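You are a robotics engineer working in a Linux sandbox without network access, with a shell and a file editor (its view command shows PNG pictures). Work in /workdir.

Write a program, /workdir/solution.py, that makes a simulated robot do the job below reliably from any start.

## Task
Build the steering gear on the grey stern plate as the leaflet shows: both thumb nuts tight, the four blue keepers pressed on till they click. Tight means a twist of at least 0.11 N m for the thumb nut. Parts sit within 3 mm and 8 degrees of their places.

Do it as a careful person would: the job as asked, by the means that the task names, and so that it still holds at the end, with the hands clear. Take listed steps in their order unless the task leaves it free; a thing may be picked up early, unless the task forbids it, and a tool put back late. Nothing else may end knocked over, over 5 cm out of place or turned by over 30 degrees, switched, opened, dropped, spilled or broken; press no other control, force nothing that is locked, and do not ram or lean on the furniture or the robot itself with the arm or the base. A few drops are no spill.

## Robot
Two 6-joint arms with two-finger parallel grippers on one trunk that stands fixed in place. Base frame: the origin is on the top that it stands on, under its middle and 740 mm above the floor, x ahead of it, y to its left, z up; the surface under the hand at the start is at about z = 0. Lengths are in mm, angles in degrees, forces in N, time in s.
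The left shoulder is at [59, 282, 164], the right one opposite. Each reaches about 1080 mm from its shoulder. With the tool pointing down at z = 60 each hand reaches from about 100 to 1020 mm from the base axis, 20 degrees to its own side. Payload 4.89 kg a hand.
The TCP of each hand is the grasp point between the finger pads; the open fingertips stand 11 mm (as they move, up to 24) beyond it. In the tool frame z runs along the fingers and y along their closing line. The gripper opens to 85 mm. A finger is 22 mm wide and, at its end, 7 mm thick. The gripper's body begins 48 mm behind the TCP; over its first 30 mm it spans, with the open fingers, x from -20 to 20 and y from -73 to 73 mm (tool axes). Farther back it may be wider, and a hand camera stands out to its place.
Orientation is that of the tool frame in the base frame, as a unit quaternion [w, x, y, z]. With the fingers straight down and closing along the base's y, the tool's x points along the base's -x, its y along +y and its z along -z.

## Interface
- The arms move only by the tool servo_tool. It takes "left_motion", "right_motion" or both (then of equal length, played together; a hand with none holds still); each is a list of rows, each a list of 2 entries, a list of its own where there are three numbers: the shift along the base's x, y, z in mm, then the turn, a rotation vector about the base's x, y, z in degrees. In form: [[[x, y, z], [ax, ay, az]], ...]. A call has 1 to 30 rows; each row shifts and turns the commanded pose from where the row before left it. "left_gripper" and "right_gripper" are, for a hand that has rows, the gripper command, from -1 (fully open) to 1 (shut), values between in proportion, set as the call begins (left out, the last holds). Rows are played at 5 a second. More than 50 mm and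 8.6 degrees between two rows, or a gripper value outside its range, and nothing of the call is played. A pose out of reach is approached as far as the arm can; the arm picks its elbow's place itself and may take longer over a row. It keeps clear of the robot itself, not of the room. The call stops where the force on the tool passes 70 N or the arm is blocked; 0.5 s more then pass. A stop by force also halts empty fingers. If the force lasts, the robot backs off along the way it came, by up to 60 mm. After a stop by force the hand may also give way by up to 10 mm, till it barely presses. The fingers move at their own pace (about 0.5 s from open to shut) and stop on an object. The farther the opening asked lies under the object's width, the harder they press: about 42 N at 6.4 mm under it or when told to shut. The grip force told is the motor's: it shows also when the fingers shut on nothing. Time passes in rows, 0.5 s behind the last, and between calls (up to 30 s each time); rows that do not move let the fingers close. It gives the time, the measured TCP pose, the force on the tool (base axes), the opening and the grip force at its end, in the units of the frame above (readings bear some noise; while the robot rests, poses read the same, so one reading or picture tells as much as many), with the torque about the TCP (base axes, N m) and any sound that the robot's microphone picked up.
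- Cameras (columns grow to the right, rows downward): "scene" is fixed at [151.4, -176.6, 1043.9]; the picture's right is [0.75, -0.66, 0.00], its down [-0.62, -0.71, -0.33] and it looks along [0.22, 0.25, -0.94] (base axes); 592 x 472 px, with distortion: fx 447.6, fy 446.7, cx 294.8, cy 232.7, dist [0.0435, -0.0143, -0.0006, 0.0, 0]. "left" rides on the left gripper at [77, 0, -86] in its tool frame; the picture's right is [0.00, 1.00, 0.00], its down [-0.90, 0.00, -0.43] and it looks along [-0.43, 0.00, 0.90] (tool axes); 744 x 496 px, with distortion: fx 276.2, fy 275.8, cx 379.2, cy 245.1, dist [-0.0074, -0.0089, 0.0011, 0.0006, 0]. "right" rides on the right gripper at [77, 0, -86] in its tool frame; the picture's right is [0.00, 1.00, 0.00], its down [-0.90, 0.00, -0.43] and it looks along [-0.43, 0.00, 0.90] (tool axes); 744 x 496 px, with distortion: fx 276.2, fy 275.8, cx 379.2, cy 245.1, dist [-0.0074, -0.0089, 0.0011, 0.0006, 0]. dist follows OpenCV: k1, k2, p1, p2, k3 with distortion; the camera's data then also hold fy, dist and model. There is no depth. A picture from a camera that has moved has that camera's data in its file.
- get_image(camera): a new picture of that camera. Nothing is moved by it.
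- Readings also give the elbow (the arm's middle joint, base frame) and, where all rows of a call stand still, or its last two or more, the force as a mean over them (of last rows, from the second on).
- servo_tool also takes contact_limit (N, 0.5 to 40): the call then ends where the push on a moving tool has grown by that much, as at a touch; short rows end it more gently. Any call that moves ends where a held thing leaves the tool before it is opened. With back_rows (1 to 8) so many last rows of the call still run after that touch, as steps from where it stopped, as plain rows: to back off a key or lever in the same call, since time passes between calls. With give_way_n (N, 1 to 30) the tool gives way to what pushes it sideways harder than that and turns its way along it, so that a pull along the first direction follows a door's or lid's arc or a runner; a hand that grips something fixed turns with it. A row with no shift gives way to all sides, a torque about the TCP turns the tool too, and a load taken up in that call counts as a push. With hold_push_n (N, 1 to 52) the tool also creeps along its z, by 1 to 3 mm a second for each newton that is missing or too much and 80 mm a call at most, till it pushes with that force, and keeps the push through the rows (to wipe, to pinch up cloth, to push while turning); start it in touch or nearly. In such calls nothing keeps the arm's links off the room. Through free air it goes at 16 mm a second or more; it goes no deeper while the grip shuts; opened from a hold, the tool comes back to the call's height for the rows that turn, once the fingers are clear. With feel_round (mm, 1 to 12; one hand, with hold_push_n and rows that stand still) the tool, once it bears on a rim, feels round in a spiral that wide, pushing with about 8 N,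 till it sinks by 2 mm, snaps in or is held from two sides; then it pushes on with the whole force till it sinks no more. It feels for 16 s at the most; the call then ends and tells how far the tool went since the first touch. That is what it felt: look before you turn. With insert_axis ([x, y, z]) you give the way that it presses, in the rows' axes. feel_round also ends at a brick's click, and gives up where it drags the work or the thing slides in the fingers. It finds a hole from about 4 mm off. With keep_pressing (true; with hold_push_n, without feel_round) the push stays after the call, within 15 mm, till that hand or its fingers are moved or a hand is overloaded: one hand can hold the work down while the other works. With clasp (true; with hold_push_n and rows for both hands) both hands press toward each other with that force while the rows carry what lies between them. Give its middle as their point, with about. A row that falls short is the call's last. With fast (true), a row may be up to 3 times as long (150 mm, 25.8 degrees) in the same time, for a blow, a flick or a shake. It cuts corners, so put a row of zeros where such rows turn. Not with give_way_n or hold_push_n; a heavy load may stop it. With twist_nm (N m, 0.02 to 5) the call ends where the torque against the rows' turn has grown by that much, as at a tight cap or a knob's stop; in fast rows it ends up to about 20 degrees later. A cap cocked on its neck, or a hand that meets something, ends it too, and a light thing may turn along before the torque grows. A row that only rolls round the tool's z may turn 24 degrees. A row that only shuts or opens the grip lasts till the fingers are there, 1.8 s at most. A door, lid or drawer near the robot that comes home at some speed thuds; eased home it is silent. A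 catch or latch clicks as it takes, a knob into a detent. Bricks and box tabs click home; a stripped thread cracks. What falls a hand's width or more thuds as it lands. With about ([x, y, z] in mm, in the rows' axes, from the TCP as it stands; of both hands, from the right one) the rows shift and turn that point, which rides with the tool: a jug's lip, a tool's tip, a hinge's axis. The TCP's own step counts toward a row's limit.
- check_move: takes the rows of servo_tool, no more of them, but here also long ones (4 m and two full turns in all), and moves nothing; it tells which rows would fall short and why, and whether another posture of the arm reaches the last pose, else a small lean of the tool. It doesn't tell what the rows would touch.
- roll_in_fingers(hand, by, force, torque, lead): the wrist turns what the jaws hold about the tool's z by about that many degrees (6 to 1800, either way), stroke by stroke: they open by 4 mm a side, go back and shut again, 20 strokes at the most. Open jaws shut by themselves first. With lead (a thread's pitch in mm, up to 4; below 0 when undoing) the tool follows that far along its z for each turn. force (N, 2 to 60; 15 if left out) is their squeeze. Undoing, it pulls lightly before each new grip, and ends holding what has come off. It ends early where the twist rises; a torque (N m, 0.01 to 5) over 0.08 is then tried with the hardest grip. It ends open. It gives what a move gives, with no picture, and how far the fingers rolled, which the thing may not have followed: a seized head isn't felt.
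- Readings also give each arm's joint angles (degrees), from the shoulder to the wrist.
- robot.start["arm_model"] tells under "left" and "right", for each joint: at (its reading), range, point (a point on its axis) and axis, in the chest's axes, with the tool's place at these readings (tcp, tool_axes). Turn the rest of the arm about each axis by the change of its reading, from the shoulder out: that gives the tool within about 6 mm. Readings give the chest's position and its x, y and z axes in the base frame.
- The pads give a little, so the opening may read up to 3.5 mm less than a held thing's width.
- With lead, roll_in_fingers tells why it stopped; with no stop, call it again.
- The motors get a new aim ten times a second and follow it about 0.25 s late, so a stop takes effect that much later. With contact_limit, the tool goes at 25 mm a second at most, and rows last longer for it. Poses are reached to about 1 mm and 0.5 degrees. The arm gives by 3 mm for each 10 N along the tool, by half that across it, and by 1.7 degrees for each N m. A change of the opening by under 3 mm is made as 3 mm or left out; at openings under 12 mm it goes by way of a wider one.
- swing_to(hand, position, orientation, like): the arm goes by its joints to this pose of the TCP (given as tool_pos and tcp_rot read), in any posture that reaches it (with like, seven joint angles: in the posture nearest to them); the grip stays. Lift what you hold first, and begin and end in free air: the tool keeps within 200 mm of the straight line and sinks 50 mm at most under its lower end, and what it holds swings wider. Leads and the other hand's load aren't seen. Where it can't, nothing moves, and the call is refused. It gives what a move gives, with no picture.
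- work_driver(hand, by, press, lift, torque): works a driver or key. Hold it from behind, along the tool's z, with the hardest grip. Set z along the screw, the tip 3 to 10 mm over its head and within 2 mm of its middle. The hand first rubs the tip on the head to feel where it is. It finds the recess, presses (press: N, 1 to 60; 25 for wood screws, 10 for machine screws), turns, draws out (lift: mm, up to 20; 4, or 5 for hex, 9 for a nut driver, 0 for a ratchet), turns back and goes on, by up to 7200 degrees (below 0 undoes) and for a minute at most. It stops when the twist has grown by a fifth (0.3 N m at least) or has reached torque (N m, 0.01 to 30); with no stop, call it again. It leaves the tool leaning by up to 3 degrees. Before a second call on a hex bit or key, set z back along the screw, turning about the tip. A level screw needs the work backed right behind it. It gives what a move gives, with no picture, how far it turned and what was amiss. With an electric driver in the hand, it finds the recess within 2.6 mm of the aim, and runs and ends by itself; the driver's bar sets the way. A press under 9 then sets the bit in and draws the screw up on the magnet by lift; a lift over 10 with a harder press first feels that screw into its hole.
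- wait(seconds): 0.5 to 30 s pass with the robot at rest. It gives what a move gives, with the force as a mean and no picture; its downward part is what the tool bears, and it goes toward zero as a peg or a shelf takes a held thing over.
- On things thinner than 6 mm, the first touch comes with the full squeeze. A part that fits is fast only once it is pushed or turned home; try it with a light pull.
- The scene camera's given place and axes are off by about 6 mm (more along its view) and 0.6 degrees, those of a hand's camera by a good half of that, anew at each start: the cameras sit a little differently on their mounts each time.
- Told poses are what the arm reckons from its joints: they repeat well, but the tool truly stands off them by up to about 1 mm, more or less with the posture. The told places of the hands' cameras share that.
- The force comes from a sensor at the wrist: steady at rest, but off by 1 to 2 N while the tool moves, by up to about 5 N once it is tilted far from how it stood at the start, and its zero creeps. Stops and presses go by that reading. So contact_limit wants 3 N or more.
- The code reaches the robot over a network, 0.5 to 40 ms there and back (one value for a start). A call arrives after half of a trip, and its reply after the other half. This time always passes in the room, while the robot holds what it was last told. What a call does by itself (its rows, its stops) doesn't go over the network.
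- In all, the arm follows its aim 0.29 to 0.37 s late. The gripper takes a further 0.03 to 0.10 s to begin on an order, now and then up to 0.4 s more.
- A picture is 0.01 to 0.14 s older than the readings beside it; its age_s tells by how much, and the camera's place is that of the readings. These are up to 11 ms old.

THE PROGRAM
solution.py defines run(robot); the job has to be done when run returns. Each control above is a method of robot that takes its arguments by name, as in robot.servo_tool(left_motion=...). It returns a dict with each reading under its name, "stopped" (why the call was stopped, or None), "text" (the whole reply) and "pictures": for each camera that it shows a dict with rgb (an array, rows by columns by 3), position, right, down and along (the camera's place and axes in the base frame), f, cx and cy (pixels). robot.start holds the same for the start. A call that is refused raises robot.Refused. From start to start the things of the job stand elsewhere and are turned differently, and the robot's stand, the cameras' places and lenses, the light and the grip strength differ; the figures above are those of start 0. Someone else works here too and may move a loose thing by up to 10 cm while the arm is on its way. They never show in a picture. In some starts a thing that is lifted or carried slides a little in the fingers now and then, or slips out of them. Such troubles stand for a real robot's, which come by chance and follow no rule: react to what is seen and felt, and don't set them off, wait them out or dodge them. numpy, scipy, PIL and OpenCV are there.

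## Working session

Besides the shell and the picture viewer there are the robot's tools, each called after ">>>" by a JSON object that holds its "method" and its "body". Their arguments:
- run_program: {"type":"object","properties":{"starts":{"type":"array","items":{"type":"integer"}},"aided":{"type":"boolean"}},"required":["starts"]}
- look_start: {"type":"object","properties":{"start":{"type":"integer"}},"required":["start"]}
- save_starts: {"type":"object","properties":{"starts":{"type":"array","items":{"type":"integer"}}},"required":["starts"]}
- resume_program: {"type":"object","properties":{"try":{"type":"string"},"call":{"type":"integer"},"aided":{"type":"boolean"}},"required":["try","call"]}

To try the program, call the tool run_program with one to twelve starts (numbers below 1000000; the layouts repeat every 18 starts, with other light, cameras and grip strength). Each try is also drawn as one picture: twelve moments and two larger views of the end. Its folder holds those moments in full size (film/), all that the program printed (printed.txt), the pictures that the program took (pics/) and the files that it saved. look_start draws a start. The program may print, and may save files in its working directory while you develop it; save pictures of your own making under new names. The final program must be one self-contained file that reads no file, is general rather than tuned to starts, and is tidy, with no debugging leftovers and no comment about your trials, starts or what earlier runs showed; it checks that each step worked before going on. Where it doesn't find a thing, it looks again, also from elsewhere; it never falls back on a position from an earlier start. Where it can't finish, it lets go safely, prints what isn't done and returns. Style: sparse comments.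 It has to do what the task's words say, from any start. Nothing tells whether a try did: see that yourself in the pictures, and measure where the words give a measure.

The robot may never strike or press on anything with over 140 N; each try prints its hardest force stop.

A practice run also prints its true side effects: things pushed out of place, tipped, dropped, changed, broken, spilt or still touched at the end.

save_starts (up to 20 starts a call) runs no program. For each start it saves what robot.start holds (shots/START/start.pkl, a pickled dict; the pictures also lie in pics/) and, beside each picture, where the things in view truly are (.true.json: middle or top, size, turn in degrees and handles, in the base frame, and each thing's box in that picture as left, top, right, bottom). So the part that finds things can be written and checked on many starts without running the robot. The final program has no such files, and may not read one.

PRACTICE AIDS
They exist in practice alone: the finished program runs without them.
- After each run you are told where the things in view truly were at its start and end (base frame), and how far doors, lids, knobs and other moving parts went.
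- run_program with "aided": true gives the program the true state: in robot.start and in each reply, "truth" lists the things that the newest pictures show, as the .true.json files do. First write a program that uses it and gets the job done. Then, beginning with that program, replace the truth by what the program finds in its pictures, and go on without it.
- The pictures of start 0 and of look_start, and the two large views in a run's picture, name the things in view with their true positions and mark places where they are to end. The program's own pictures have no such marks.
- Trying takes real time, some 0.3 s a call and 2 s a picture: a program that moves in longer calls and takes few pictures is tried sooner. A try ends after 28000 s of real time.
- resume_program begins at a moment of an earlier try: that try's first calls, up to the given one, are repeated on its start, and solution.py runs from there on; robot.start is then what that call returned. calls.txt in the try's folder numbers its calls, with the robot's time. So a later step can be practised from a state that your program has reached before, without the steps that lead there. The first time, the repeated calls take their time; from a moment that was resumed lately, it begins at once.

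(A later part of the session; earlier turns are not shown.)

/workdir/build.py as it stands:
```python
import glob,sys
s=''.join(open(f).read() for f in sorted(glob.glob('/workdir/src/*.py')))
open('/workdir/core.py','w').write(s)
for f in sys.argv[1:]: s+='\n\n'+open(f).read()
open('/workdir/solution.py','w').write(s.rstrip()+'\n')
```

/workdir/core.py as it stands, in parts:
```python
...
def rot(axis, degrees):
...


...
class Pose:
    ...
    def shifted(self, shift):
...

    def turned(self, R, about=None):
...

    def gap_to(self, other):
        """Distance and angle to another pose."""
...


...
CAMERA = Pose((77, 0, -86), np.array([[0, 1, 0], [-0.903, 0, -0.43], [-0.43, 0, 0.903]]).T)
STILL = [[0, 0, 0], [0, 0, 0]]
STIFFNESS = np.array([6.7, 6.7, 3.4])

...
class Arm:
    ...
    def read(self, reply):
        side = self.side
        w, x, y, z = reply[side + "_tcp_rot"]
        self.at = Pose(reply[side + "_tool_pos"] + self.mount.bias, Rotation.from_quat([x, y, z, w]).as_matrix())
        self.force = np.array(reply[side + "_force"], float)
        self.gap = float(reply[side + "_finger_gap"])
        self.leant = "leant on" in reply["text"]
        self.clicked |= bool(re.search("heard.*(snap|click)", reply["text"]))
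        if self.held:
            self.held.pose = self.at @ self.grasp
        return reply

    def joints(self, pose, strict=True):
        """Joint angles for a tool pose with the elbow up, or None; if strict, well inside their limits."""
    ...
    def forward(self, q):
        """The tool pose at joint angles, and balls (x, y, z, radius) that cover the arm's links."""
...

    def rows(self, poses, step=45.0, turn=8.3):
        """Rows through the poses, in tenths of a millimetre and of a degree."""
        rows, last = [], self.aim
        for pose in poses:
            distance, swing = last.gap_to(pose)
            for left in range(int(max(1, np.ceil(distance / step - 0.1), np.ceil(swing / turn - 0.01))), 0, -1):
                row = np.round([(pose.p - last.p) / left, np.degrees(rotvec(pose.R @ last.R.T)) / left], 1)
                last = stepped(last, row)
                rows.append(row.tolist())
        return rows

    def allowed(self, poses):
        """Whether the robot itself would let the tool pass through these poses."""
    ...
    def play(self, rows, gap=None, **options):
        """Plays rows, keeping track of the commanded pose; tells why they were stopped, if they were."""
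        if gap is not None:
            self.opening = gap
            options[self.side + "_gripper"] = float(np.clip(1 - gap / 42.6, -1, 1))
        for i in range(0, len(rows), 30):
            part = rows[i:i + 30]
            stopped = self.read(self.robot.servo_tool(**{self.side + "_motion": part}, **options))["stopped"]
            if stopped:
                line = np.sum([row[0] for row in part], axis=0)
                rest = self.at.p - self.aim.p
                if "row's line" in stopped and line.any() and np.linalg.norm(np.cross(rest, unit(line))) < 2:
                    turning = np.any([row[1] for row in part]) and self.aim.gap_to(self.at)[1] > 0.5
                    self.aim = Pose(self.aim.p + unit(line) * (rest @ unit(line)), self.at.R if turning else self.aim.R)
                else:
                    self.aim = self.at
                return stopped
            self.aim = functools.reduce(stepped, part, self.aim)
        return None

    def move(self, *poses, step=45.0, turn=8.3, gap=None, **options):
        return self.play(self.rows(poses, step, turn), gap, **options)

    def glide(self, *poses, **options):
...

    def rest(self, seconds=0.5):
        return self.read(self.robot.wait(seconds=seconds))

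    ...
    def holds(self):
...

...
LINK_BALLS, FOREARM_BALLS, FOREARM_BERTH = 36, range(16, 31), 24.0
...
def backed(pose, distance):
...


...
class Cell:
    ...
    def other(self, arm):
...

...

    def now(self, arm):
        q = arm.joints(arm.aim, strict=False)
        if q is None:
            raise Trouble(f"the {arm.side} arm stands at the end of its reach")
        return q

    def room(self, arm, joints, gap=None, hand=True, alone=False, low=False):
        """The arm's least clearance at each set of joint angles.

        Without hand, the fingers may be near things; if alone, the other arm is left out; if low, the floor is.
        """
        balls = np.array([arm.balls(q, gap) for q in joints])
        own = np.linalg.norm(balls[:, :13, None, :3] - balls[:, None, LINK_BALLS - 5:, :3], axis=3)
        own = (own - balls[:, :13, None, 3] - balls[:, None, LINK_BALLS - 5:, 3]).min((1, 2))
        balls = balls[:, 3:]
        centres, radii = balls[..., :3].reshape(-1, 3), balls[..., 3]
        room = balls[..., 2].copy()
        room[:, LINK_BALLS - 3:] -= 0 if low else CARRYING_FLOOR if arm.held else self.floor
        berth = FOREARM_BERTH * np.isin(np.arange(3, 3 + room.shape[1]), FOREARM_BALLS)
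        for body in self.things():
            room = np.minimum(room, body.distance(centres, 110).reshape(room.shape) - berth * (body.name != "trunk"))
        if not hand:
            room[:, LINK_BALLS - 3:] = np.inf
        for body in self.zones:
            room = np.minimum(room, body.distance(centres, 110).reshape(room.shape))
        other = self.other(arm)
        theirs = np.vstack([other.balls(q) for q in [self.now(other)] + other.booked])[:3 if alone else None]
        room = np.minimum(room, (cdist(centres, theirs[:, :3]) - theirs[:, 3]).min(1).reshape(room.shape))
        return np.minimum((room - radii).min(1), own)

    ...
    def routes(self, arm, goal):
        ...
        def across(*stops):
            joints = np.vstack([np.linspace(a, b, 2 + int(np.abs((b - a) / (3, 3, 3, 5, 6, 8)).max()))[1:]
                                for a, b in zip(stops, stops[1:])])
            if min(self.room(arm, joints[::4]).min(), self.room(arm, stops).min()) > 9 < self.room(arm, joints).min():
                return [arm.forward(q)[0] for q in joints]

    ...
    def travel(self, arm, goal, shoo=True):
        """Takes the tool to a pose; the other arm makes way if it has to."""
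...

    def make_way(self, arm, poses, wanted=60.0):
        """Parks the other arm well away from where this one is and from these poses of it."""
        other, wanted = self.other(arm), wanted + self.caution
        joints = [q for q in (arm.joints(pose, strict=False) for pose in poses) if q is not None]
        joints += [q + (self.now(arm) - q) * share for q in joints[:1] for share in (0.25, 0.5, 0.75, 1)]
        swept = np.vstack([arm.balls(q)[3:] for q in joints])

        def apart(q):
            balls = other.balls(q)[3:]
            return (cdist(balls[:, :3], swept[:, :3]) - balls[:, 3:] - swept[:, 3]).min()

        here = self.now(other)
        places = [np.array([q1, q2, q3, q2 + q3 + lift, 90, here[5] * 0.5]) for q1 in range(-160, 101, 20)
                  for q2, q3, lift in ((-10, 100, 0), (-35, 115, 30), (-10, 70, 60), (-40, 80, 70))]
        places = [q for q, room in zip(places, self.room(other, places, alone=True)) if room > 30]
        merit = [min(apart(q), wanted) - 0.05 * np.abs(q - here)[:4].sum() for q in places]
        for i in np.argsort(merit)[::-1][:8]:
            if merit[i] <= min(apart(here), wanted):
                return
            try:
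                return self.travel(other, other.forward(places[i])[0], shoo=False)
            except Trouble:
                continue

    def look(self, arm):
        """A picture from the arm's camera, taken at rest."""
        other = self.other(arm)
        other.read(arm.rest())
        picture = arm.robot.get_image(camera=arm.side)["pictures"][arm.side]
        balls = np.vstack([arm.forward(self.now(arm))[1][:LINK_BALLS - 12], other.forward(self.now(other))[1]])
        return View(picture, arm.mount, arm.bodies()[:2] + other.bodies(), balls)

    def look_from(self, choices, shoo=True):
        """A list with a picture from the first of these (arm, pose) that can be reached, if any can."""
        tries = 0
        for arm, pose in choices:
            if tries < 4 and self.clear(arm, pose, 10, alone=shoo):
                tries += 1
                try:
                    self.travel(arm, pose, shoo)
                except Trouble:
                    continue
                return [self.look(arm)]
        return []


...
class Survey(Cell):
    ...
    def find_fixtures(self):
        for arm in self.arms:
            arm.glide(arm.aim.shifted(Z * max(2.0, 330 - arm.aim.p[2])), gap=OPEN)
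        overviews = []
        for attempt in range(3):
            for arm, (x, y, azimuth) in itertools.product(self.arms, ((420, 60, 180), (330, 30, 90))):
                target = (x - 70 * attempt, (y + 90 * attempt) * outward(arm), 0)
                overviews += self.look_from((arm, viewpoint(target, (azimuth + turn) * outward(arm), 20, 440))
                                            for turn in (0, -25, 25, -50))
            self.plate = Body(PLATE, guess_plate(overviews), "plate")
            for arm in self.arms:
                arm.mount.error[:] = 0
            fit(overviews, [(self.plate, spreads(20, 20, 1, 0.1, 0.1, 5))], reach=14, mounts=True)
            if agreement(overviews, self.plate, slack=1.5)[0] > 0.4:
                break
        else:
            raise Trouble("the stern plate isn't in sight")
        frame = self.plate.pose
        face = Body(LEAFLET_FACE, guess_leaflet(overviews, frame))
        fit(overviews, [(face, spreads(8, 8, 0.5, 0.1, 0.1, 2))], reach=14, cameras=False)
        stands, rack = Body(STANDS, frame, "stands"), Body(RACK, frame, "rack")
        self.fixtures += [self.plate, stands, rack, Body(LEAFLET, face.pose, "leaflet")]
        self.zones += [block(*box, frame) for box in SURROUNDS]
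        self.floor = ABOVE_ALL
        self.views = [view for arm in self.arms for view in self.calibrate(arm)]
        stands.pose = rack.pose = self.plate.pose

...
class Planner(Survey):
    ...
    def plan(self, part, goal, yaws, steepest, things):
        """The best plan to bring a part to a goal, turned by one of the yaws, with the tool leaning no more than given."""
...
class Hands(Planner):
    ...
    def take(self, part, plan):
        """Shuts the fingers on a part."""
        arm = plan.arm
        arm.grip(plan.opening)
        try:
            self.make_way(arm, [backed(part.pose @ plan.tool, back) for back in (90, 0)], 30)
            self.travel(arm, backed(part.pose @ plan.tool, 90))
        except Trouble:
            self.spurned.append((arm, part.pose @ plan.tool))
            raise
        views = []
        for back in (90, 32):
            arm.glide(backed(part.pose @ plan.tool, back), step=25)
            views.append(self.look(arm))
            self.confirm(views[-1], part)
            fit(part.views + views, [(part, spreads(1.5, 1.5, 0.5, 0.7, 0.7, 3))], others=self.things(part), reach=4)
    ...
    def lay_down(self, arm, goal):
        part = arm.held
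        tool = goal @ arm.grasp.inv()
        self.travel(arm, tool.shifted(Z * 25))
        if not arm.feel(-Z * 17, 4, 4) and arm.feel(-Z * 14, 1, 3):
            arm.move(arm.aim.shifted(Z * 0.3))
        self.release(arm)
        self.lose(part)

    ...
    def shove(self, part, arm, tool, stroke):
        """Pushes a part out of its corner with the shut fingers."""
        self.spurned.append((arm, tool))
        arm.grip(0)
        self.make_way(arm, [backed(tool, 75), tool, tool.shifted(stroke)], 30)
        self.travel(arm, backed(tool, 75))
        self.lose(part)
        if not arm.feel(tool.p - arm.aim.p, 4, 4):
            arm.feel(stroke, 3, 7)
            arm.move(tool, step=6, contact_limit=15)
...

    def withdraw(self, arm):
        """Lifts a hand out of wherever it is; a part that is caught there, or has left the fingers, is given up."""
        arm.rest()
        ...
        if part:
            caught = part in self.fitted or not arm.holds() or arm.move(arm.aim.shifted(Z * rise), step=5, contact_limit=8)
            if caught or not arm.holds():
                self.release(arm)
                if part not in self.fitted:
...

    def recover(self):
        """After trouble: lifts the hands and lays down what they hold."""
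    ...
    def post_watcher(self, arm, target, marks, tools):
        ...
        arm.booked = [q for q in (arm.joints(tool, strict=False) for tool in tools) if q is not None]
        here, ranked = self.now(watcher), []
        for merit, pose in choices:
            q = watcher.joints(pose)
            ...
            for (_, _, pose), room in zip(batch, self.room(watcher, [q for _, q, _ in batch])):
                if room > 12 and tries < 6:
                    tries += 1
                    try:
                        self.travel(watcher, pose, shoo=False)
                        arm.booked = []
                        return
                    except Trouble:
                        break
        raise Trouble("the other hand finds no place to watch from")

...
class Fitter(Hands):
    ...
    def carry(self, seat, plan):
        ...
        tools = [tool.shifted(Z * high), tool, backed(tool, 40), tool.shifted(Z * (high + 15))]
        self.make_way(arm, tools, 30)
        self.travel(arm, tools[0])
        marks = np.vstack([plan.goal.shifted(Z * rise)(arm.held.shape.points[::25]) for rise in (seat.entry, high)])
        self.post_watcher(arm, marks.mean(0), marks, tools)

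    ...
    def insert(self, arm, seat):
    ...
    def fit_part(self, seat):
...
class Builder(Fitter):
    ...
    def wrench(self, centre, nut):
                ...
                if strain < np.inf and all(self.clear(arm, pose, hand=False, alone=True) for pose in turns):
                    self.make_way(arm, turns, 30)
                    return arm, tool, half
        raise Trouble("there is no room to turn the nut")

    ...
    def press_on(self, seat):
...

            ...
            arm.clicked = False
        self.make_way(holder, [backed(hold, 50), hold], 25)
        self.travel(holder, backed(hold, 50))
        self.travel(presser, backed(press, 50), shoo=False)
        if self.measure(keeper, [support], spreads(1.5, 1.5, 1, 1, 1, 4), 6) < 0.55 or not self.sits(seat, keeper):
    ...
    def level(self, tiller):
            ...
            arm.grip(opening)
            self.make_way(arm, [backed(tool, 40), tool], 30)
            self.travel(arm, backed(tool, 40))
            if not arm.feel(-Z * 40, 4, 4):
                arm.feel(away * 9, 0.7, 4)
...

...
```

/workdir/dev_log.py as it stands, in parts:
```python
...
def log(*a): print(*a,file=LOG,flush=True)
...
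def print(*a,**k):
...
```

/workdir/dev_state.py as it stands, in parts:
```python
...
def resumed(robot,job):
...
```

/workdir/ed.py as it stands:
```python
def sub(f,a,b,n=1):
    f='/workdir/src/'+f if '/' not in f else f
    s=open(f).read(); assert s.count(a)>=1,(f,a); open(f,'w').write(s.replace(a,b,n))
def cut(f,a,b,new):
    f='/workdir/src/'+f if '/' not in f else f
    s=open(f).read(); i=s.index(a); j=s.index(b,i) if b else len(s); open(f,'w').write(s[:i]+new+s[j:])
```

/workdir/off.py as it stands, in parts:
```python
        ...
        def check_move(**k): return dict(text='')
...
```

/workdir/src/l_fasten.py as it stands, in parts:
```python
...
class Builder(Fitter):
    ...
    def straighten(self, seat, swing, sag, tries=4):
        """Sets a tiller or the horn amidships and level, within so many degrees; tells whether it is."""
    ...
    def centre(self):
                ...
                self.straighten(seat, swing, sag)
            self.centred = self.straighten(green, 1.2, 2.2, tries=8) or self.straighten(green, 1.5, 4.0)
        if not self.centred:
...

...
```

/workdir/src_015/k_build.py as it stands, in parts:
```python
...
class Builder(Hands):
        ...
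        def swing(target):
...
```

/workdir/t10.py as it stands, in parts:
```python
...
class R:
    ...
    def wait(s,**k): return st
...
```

```bash
cd /workdir && export OMP_NUM_THREADS=1 && rm -rf src_034 && cp -r src src_034 && python3 - <<'EOF'
from ed import *
E,F,J,K,L=['src/'+x+'.py' for x in ('e_arm','f_cell','j_hands','k_build','l_fasten')]
sub(E,'''STILL = [[0, 0, 0], [0, 0, 0]]
''','''STILL, FELL_SHORT = [[0, 0, 0], [0, 0, 0]], "it fell short"
''')
sub(E,'''        self.force = np.array(reply[side + "_force"], float)
''','''        self.posture = np.delete(np.array(reply[side + "_joint angles"], float), 2)
        self.force = np.array(reply[side + "_force"], float)
''')
sub(E,'''    def rows(self, poses,''','''    def regular(self, q):
        """Whether joint angles are those that joints() gives for their pose."""
        found = self.joints(self.forward(q)[0], strict=False)
        return found is not None and np.abs(found - q).max() < 5

    def rows(self, poses,''')
sub(E,'''            stopped = self.read(self.robot.servo_tool(**{self.side + "_motion": part}, **options))["stopped"]
            if stopped:
''','''            reply = self.read(self.robot.servo_tool(**{self.side + "_motion": part}, **options))
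            if stopped := reply["stopped"]:
''')
sub(E,'''            self.aim = functools.reduce(stepped, part, self.aim)
        return None
''','''            self.aim = functools.reduce(stepped, part, self.aim)
            if "out of reach" in reply["text"] or self.aim.gap_to(self.at)[0] > 6 + np.linalg.norm(self.force) / 3:
                self.aim = self.at
                return FELL_SHORT
        return None
''')
sub(E,'''    def rest(self, seconds=0.5):''','''    def swing(self, q):
        """Goes by the joints to these angles; tells whether the robot would."""
        pose = self.forward(q)[0]
        x, y, z, w = Rotation.from_matrix(pose.R).as_quat().tolist()
        try:
            self.read(self.robot.swing_to(hand=self.side, position=(pose.p - self.mount.bias).tolist(),
                                          orientation=[w, x, y, z], like=np.insert(q, 2, 0).tolist()))
        except self.robot.Refused:
            return False
        self.aim = self.at
        return True

    def rest(self, seconds=0.5):''')
cut(F,'    def now(self, arm):','    def room(self, arm','')
sub(F,'[self.now(other)] + other.booked','[other.posture] + other.booked')
sub(F,'''            if min(self.room(arm, joints[::4]).min(), self.room(arm, stops).min()) > 9 < self.room(arm, joints).min():
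                return''','''            if all(self.room(arm, some).min() > 9 for some in (stops, joints[::4], joints)) and all(map(arm.regular, joints)):
                return''')
sub(F,'''    def make_way(self, arm, poses, wanted=60.0):''','''    def approach(self, arm, poses):
        """Takes the tool to the first of these poses, with the other arm out of the way of them all."""
        self.make_way(arm, poses, 30)
        self.travel(arm, poses[0])
        if not arm.allowed(poses[1:]):
            self.make_way(arm, poses, 90)

    def parking(self, arm):
        """Joint angles at which an arm may wait."""
        places = [np.array([q1, q2, q3, q2 + q3 + lift, 90, arm.posture[5] * 0.5]) for q1 in range(-160, 101, 20)
                  for q2, q3, lift in ((-10, 100, 0), (-35, 115, 30), (-10, 70, 60))]
        return [q for q, room in zip(places, self.room(arm, places, alone=True)) if room > 30]

    def unfold(self, arm):
        """Swings an arm that has come into a strange posture to a parking place."""
        def merit(q):
            return min(self.room(arm, np.linspace(arm.posture, q, 20)[1:]).min(), 25) - 0.05 * np.abs(q - arm.posture).sum()

        if not arm.regular(arm.posture):
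            any(arm.swing(q) for q in sorted(self.parking(arm), key=merit, reverse=True)[:5])

    def make_way(self, arm, poses, wanted=60.0):''')
sub(F,'(self.now(arm) - q)','(arm.posture - q)')
cut(F,'        here = self.now(other)\n','        merit = [min(apart(q)','        here, places = other.posture, self.parking(other)\n')
sub(F,'np.vstack([arm.forward(self.now(arm))[1][:LINK_BALLS - 12], other.forward(self.now(other))[1]])','np.vstack([arm.forward(arm.posture)[1][:LINK_BALLS - 12], other.forward(other.posture)[1]])')
sub(J,'''            self.make_way(arm, [backed(part.pose @ plan.tool, back) for back in (90, 0)], 30)
            self.travel(arm, backed(part.pose @ plan.tool, 90))
''','''            self.approach(arm, [backed(part.pose @ plan.tool, back) for back in (90, 0)])
''')
sub(J,'''        self.travel(arm, tool.shifted(Z * 25))
''','''        self.approach(arm, [tool.shifted(Z * 25), tool, backed(tool, 35)])
''')
sub(J,'''        self.make_way(arm, [backed(tool, 75), tool, tool.shifted(stroke)], 30)
        self.travel(arm, backed(tool, 75))
''','''        self.approach(arm, [backed(tool, 75), tool, tool.shifted(stroke)])
''')
sub(J,'''            caught = part in self.fitted or not arm.holds() or arm.move(arm.aim.shifted(Z * rise), step=5, contact_limit=8)
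            if caught or not arm.holds():
''','''            caught = part in self.fitted or not arm.holds() or arm.move(arm.aim.shifted(Z * rise), step=5, contact_limit=8)
            if caught not in (None, FELL_SHORT) or not arm.holds():
''')
sub(J,'''            for arm in self.arms:
                self.withdraw(arm)
''','''            for arm in self.arms:
                self.withdraw(arm)
                self.unfold(arm)
''')
sub(J,'''        here, ranked = self.now(watcher), []
''','''        here, ranked = watcher.posture, []
''')
sub(J,'''        tries = 0
        for i in range(0, len(ranked), 40):''','''        tries, least = 0, 12
        for i in range(0, len(ranked), 40):''')
sub(J,'''                if room > 12 and tries < 6:
                    tries += 1
                    try:
                        self.travel(watcher, pose, shoo=False)
                        arm.booked = []
                        return
                    except Trouble:
                        break
''','''                if room > least and tries < 6:
                    tries += 1
                    try:
                        self.travel(watcher, pose, shoo=False)
                    except Trouble:
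                        break
                    if arm.allowed(tools):
                        arm.booked = []
                        return
                    least += 6
''')
sub(K,'''        self.make_way(arm, tools, 30)
        self.travel(arm, tools[0])
''','''        self.approach(arm, tools)
''')
sub(L,'''                    self.make_way(arm, turns, 30)
                    return arm, tool, half
''','''                    return arm, tool, half
''')
sub(L,'''        self.travel(arm, tool.shifted(Z * 25))
''','''        self.approach(arm, [tool.shifted(Z * 25)] + [tool.turned(rot(Z, turn)) for turn in np.linspace(-half, half, 9)])
''')
sub(L,'''        self.make_way(holder, [backed(hold, 50), hold], 25)
        self.travel(holder, backed(hold, 50))
''','''        self.approach(holder, [backed(hold, 50), hold])
''')
sub(L,'''            self.make_way(arm, [backed(tool, 40), tool], 30)
            self.travel(arm, backed(tool, 40))
''','''            self.approach(arm, [backed(tool, 40), tool])
''')
EOF
python3 mkstate.py 034_start67 151 && cat > dev7.py <<'EOF'
def job(b):
    for a in b.arms: log(a.side,a.posture,a.regular(a.posture))
    b.recover()
    for a in b.arms: log(a.side,a.posture,a.regular(a.posture),a.joints(a.aim,False))
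    b.fit_part(b.seats[0])
def run(robot): resumed(robot,job)
EOF
python3 build.py dev_log.py dev_state.py dev7.py; grep -n "now(" src/*.py dev_log.py
```

```text
(no output)
```

>>> {"method": "resume_program", "body": {"try": "034_start67", "call": 157}}

```text
start 67: the program ran to its end; ended at 280 s after 64 calls; force stops 0; side effects: none; picture: runs/036_start67/film.png
truly, at the start (base frame, mm): steering servo middle [210.0, -315.0, 32.0], turned -102.0 degrees; rudder bush middle [227.0, 2.0, 14.0], turned 28.0 degrees; rudder bush middle [128.0, -213.0, 14.0], turned -55.0 degrees; red tiller middle [312.0, 215.0, 11.0], turned -179.0 degrees; green tiller middle [280.0, -160.0, 7.0], turned 3.0 degrees; servo horn middle [420.0, -21.0, 10.0], turned 132.0 degrees; tie bar middle [495.0, 72.0, 14.0], turned -83.0 degrees; drag link middle [455.0, 70.0, 15.0], turned -90.0 degrees; thumb nut middle [213.0, 162.0, 11.0], turned 47.0 degrees; thumb nut middle [497.0, -31.0, 11.0], turned 28.0 degrees; link keeper middle [423.0, 155.0, 7.0], turned 11.0 degrees; link keeper middle [372.0, 334.0, 7.0], turned 14.0 degrees; link keeper middle [468.0, -177.0, 7.0], turned 156.0 degrees; link keeper middle [475.0, -141.0, 7.0], turned 68.0 degrees; leaflet middle [664.0, 27.0, 133.0], turned -92.0 degrees; fore deck middle [535.0, 441.0, 9.0], turned -90.0 degrees
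truly, at the end (base frame, mm): steering servo middle [270.0, 110.0, 45.0], turned -91.0 degrees; rudder bush middle [227.0, 2.0, 14.0], turned 28.0 degrees; rudder bush middle [128.0, -213.0, 14.0], turned -55.0 degrees; red tiller middle [312.0, 215.0, 11.0], turned -179.0 degrees; green tiller middle [280.0, -160.0, 7.0], turned 3.0 degrees; servo horn middle [420.0, -21.0, 10.0], turned 132.0 degrees; tie bar middle [495.0, 72.0, 14.0], turned -83.0 degrees; drag link middle [455.0, 70.0, 15.0], turned -90.0 degrees; thumb nut middle [213.0, 162.0, 11.0], turned 47.0 degrees; thumb nut middle [497.0, -31.0, 11.0], turned 28.0 degrees; link keeper middle [423.0, 155.0, 7.0], turned 11.0 degrees; link keeper middle [372.0, 334.0, 7.0], turned 14.0 degrees; link keeper middle [468.0, -177.0, 7.0], turned 156.0 degrees; link keeper middle [475.0, -141.0, 7.0], turned 68.0 degrees; wheelhouse roof middle [280.0, 390.0, 12.0], turned -90.0 degrees; aft deck middle [405.0, 445.0, 16.0], turned -90.0 degrees
Not done: a nut isn't fitted; a nut isn't fitted; a bush isn't fitted; a bush isn't fitted; a red tiller isn't fitted; a green tiller isn't fitted; a horn isn't fitted; a tie bar isn't fitted; a drag link isn't fitted; a keeper isn't fitted; a keeper isn't fitted; a keeper isn't fitted; a keeper isn't fitted; the linkage isn't centred
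calls 64 time 280.4 cpu 10
```

```bash
cd /workdir && head -n 24 runs/036_start67/log.txt | cut -c1-250; grep -c PRINT runs/036_start67/log.txt
```

```text
#1 195s l wait restore<<lambda> p[-159.72 -386.03  159.56] F[ 0.   0.5 -0.6] T[-0.08 -0.01  0.  ] g39.2/0.1  
#2 196s r wait restore<<lambda> p[-416.2  -343.9   614.98] F[ 2.1 -1.5  2.5] T[-0.36  0.18  0.34] g85.1/0.1  
left [ 68.4  37.6  67.1 105.   90.3 -33.5] True
right [ 62.  -78.9 117.6 120.2  82.8  -1.7] False
#3 197s l wait withdraw<recover p[-159.72 -386.03  159.56] F[ 0.1  0.5 -0.6] T[-0.06 -0.01  0.01] g39.2/0.1  
#4 198s l serv withdraw<recover p[-159.88 -385.77  189.16] F[-0.2  0.2 -1.4] T[-0.03 -0.05 -0.01] g39.2/0.1  left joints allow a turn about the tool's z of: [140.0, -200.0]
#5 200s l serv withdraw<recover p[-159.88 -385.87  189.16] F[-0.2  0.4 -1.2] T[-0.05 -0.03  0.  ] g39.2/0.0  left joints allow a turn about the tool's z of: [140.0, -200.0]
#6 200s r wait withdraw<recover p[-416.1  -343.9   614.98] F[ 2.  -1.6  2.7] T[-0.39  0.18  0.33] g85.1/0.0  
#7 201s r serv withdraw<recover p[-416.1  -343.9   614.98] F[ 2.2 -1.4  2.3] T[-0.34  0.17  0.35] g85.1/0.0  right joints allow a turn about the tool's z of: [170.0, -170.0]
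#8 204s r swin swing<unfold p[-249.66 -120.    420.18] F[-0.1 -0.4  1.7] T[-0.1   0.1  -0.01] g85.1/0.1  
left [ 68.4  36.7  64.3 101.2  90.3 -33.5] True [ 68.44  36.69  64.09 101.03  90.32 -33.49]
right [ 59.8 -34.8 114.9 110.1  89.7  -1. ] True [ 59.8  -35.04 115.05 109.95  89.7   -1.05]
PICK servo at [-159.4  -386.01   -1.66] left lean 0/0 score 1.04 tip [ 0.  0. 23.] to [-100.   40.   12.] cpu 2
#9 205s l serv grip<take p[-159.78 -385.77  189.16] F[-0.3  0.4 -1.1] T[-0.06 -0.05 -0.01] g39.2/0.2  left joints allow a turn about the tool's z of: [140.0, -200.0]
#11 206s r serv glide<follow p[-249.76 -120.2   420.38] F[-0.1 -0.1  1.9] T[-0.14  0.1  -0.01] g85.1/0.0  right joints allow a turn about the tool's z of: [170.0, -170.0]
#13 207s l serv glide<follow p[-159.27 -385.4   134.36] F[-1.   0.8  0. ] T[-0.12 -0.15  0.03] g39.2/0.2  left joints allow a turn about the tool's z of: [140.0, -200.0]
#15 208s l serv glide<take p[-159.37 -385.6   134.16] F[-0.8  1.   0.2] T[-0.15 -0.13  0.03] g39.2/0.1  left joints allow a turn about the tool's z of: [140.0, -200.0]
#16 209s l wait take<pick p[-159.37 -385.6   134.16] F[-0.6  0.7 -0.1] T[-0.09 -0.1   0.03] g39.2/0.0  
CONFIRM *serv 0.83/366 d0.8
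#18 211s l serv glide<take p[-159.46 -385.53   77.26] F[-0.5  0.6  0.2] T[-0.08 -0.09  0.02] g39.2/0.2  left joints allow a turn about the tool's z of: [140.0, -200.0]
#19 212s l wait take<pick p[-159.46 -385.53   77.46] F[-0.4  0.8  0.4] T[-0.1  -0.06  0.02] g39.2/0.0  
CONFIRM *serv 0.87/383 d0.5
#21 213s l serv glide<take p[-158.47 -386.22   72.36] F[-0.6  0.3  0.1] T[-0.04 -0.1   0.02] g39.2/0.2  left joints allow a turn about the tool's z of: [140.0, -200.0]
#22 215s l serv feel<take p[-158.71 -385.79   48.86] F[0.  0.8 0.5] T[-0.1   0.    0.03] g39.2/0.1  left joints allow a turn about the tool's z of: [140.0, -200.0]
1
```

```bash
cd /workdir && cat > solution.py <<'EOF'
def run(robot):
    r=robot.check_move(right_motion=[[[0,0,-10],[0,0,0]]]*3); print(r['text'])
    r=robot.servo_tool(right_motion=[[[0,0,-1.5],[0,0,0]]]*5,contact_limit=6); print(r['text'])
    r=robot.servo_tool(right_motion=[[[0,0,-1.5],[0,0,0]]]*2); print(r['text'][:400])
EOF
```

```text
(no output)
```

>>> {"method": "resume_program", "body": {"try": "034_start65", "call": 552}}

```text
start 65: the program ran to its end; ended at 809 s after 3 calls; force stops 0; side effects: sg tiller0 is still touched; picture: runs/037_start65/film.png
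truly, at the start (base frame, mm): steering servo middle [319.0, -311.0, 32.0], turned 37.0 degrees; rudder bush middle [520.0, 296.0, 14.0], turned 161.0 degrees; rudder bush middle [202.0, -88.0, 14.0], turned -67.0 degrees; red tiller middle [341.0, 218.0, 11.0], turned 43.0 degrees; green tiller middle [291.0, -120.0, 11.0], turned 177.0 degrees; servo horn middle [210.0, 75.0, 10.0], turned 94.0 degrees; tie bar middle [496.0, 69.0, 14.0], turned -97.0 degrees; drag link middle [455.0, 70.0, 15.0], turned -90.0 degrees; thumb nut middle [232.0, 119.0, 12.0], turned -32.0 degrees; thumb nut middle [218.0, -187.0, 11.0], turned -65.0 degrees; link keeper middle [433.0, -13.0, 7.0], turned -171.0 degrees; link keeper middle [157.0, 48.0, 7.0], turned -9.0 degrees; link keeper middle [466.0, 257.0, 7.0], turned 171.0 degrees; link keeper middle [430.0, -244.0, 7.0], turned -121.0 degrees; leaflet middle [646.0, 31.0, 133.0], turned -93.0 degrees; fore deck middle [535.0, 441.0, 9.0], turned -90.0 degrees
truly, at the end (base frame, mm): steering servo middle [270.0, 110.0, 45.0], turned -91.0 degrees; rudder bush middle [370.0, 120.0, 50.0], turned 144.0 degrees; rudder bush middle [370.0, 20.0, 50.0], turned -51.0 degrees; red tiller middle [350.0, 120.0, 78.0], turned -90.0 degrees; green tiller middle [291.0, -120.0, 11.0], turned 177.0 degrees; tie bar middle [496.0, 69.0, 14.0], turned -97.0 degrees; drag link middle [455.0, 70.0, 15.0], turned -90.0 degrees; thumb nut middle [270.0, 151.0, 63.0], turned -85.0 degrees; thumb nut middle [270.0, 69.0, 63.0], turned -140.0 degrees; link keeper middle [433.0, -13.0, 7.0], turned -171.0 degrees; link keeper middle [157.0, 48.0, 7.0], turned -9.0 degrees; link keeper middle [466.0, 257.0, 7.0], turned 171.0 degrees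; link keeper middle [430.0, -244.0, 7.0], turned -121.0 degrees; leaflet middle [646.0, 31.0, 133.0], turned -93.0 degrees; wheelhouse roof middle [280.0, 390.0, 12.0], turned -90.0 degrees; aft deck middle [405.0, 445.0, 16.0], turned -90.0 degrees
right hand would fall short: row 1, 2, 3 (row 1: the arm would meet the other arm; short by 10.0 mm and 0.0 degrees; no clear posture reaches the last pose from here; it does with the tool turned by [0.0, 13.0, -7.0] degrees about the base axes)
time_s: 807.9
left_tool_pos: [338.6, 30.4, 137.9]
left_tcp_rot: [0.229, 0.429, 0.762, 0.427]
left_force: [-0.7, -0.7, 0.3]
left_torque: [0.08, 0.0, 0.11]
left_finger_gap: 20.3
left_grip_force: 0.1
left_joint angles: [62.9, 17.6, 0.0, 119.7, 128.8, 147.6, 8.8]
left_elbow: [112.0, 303.0, 569.0]
right_tool_pos: [369.8, 132.4, 116.5]
right_tcp_rot: [0.169, 0.683, 0.689, -0.175]
right_force: [0.4, -0.3, 0.0]
right_torque: [0.05, 0.06, -0.01]
right_finger_gap: 15.9
right_grip_force: 29.6
right_joint angles: [54.5, 38.0, 0.0, 71.1, 85.3, 105.6, 147.2]
right_elbow: [206.0, -203.0, 499.0]
right joints allow a turn about the tool's z of: [20.0, -320.0]
chest position: [0.2, 0.0, 163.9]
chest axes: [[1.0, 0.0, 0.0], [0.0, 1.0, 0.0], [0.0, 0.0, 1.0]]
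time_s: 808.9
left_tool_pos: [338.6, 30.4, 137.9]
left_tcp_rot: [0.229, 0.429, 0.762, 0.427]
left_force: [-0.7, -0.8, 0.3]
left_torque: [0.09, 0.0, 0.14]
left_finger_gap: 20.3
left_grip_force: 0.0
left_joint angles: [62.9, 17.6, 0.0, 119.7, 128.8, 147.6, 8.8]
left_elbow: [112.0, 303.0, 569.0]
right_tool_pos: [369.8, 132.4, 116.5]
right_tcp_rot: [0.169, 0.683, 0.689, -0.175]
right_force: [0.6, -0.3
```

```bash
cd /workdir && for s in 54 55 56 60 62 64 65 66; do echo "== $s"; awk '/STEP centre/{f=1} f' runs/034_start$s/log.txt | grep "REVIEW\|level<\|swing_round<" | awk '/REVIEW/{print; next} {k=($5 ~ /level/)?"level":"swing"; if(k!=l)print k; l=k; next}' | sed -E 's/.*(red [^g]*gre [^h]*hor .* t[0-9.]+) tie.* dra [0-9.]+ (\[[^]]*\]) kee.*kee.*kee [0-9.]+ (\[[^]]*\]) kee [0-9.]+ (\[[^]]*\])/\1 D\2 K\3 \4/' | sed -E 's/ 0\.[0-9]+ \[[^]]*\]//g' | cut -c1-200; done
```

```text
== 54
red y1.4 t0.8 gre y-0.3 t4.0 hor y-0.3 t2.0 D[-70.6 -12.6  66.8] K[-72.1 -50.8  69.6] [-69.3  25.6  74. ]
level
red y0.6 t0.6 gre y-0.4 t0.9 hor y-0.0 t3.1 D[-69.7 -11.9  67.8] K[-70.  -49.7  72.6] [-69.3  25.8  72.9]
== 55
red y-1.5 t1.0 gre y-1.4 t3.0 hor y2.5 t0.8 D[-70.6 -10.8  67.7] K[-71.6 -48.2  70.9] [-69.4  27.   74.3]
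level
red y-1.4 t0.4 gre y-1.1 t2.2 hor y1.7 t2.1 D[-70.3 -10.8  67.7] K[-71.1 -48.6  71.7] [-69.5  26.6  73.6]
== 56
red y-1.6 t0.6 gre y-0.5 t2.9 hor y0.2 t0.3 D[-70.1 -11.3  67.8] K[-71.4 -48.9  71.4] [-69.3  26.4  74.5]
level
red y-0.9 t0.3 gre y-0.0 t1.2 hor y-0.1 t3.2 D[-69.8 -12.1  68.2] K[-70.  -49.5  73.1] [-69.2  26.2  73.4]
== 60
red y1.0 t1.3 gre y1.4 t3.0 hor y-1.1 t0.7 D[-70.4 -13.3  67.5] K[-71.5 -52.   70.6] [-69.6  25.2  74.1]
level
red y1.1 t0.8 gre y1.3 t1.2 hor y-0.7 t3.1 D[-70.1 -13.1  68.1] K[-70.3 -52.   72.9] [-69.6  25.5  73.1]
swing
red y0.8 t1.4 gre y0.0 t2.9 hor y-1.0 t1.2 D[-70.5 -12.4  67.6] K[-71.4 -50.5  71. ] [-70.   25.3  74.1]
level
red y1.0 t0.8 gre y0.6 t1.2 hor y-0.7 t3.0 D[-70.  -12.7  68.1] K[-70.2 -51.1  72.8] [-69.8  25.6  73.2]
== 62
red y-1.1 t2.0 gre y0.2 t3.8 hor y-0.7 t2.4 D[-71.1 -12.8  67.2] K[-72.  -50.7  70.1] [-70.   25.4  74.4]
level
red y-0.8 t1.8 gre y0.8 t0.9 hor y-0.5 t3.4 D[-70.6 -12.7  67.8] K[-70.  -50.8  72.7] [-70.1  25.5  73. ]
== 64
red y-0.7 t1.3 gre y0.2 t4.2 hor y-0.9 t2.2 D[-70.6 -12.6  67.3] K[-72.3 -51.3  69.8] [-69.6  25.8  74.6]
level
red y-0.7 t0.8 gre y0.1 t1.3 hor y-0.1 t3.7 D[-69.7 -11.9  68.1] K[-70.  -50.4  72.9] [-69.5  26.3  73.2]
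== 65
red y1.6 t1.3 gre y0.3 t4.4 hor y-1.9 t2.6 D[-70.8 -12.9  67. ] K[-72.  -51.5  69.4] [-69.7  25.5  74.5]
level
red y1.6 t0.4 gre y0.6 t1.4 hor y-1.1 t3.1 D[-70.  -12.6  68. ] K[-70.1 -51.3  72.6] [-69.5  26.   73.1]
== 66
red y-2.2 t1.2 gre y-1.3 t3.0 hor y-0.1 t0.9 D[-70.6 -10.7  67.7] K[-71.4 -48.6  70.8] [-69.8  26.9  74.3]
level
red y-2.2 t1.0 gre y-1.2 t0.7 hor y-0.2 t3.3 D[-70.1 -11.1  68.2] K[-70.3 -48.8  72.8] [-69.8  26.8  73.3]
```

```bash
cd /workdir && python3 - <<'EOF'
from ed import *
L='src/l_fasten.py'
sub(L,'self.straighten(green, 1.2, 2.2, tries=8)','self.straighten(green, 1.2, 1.8, tries=8)')
EOF
python3 build.py dev_log.py && python3 -c "import ast;ast.parse(open('solution.py').read())"
```

```text
(no output)
```

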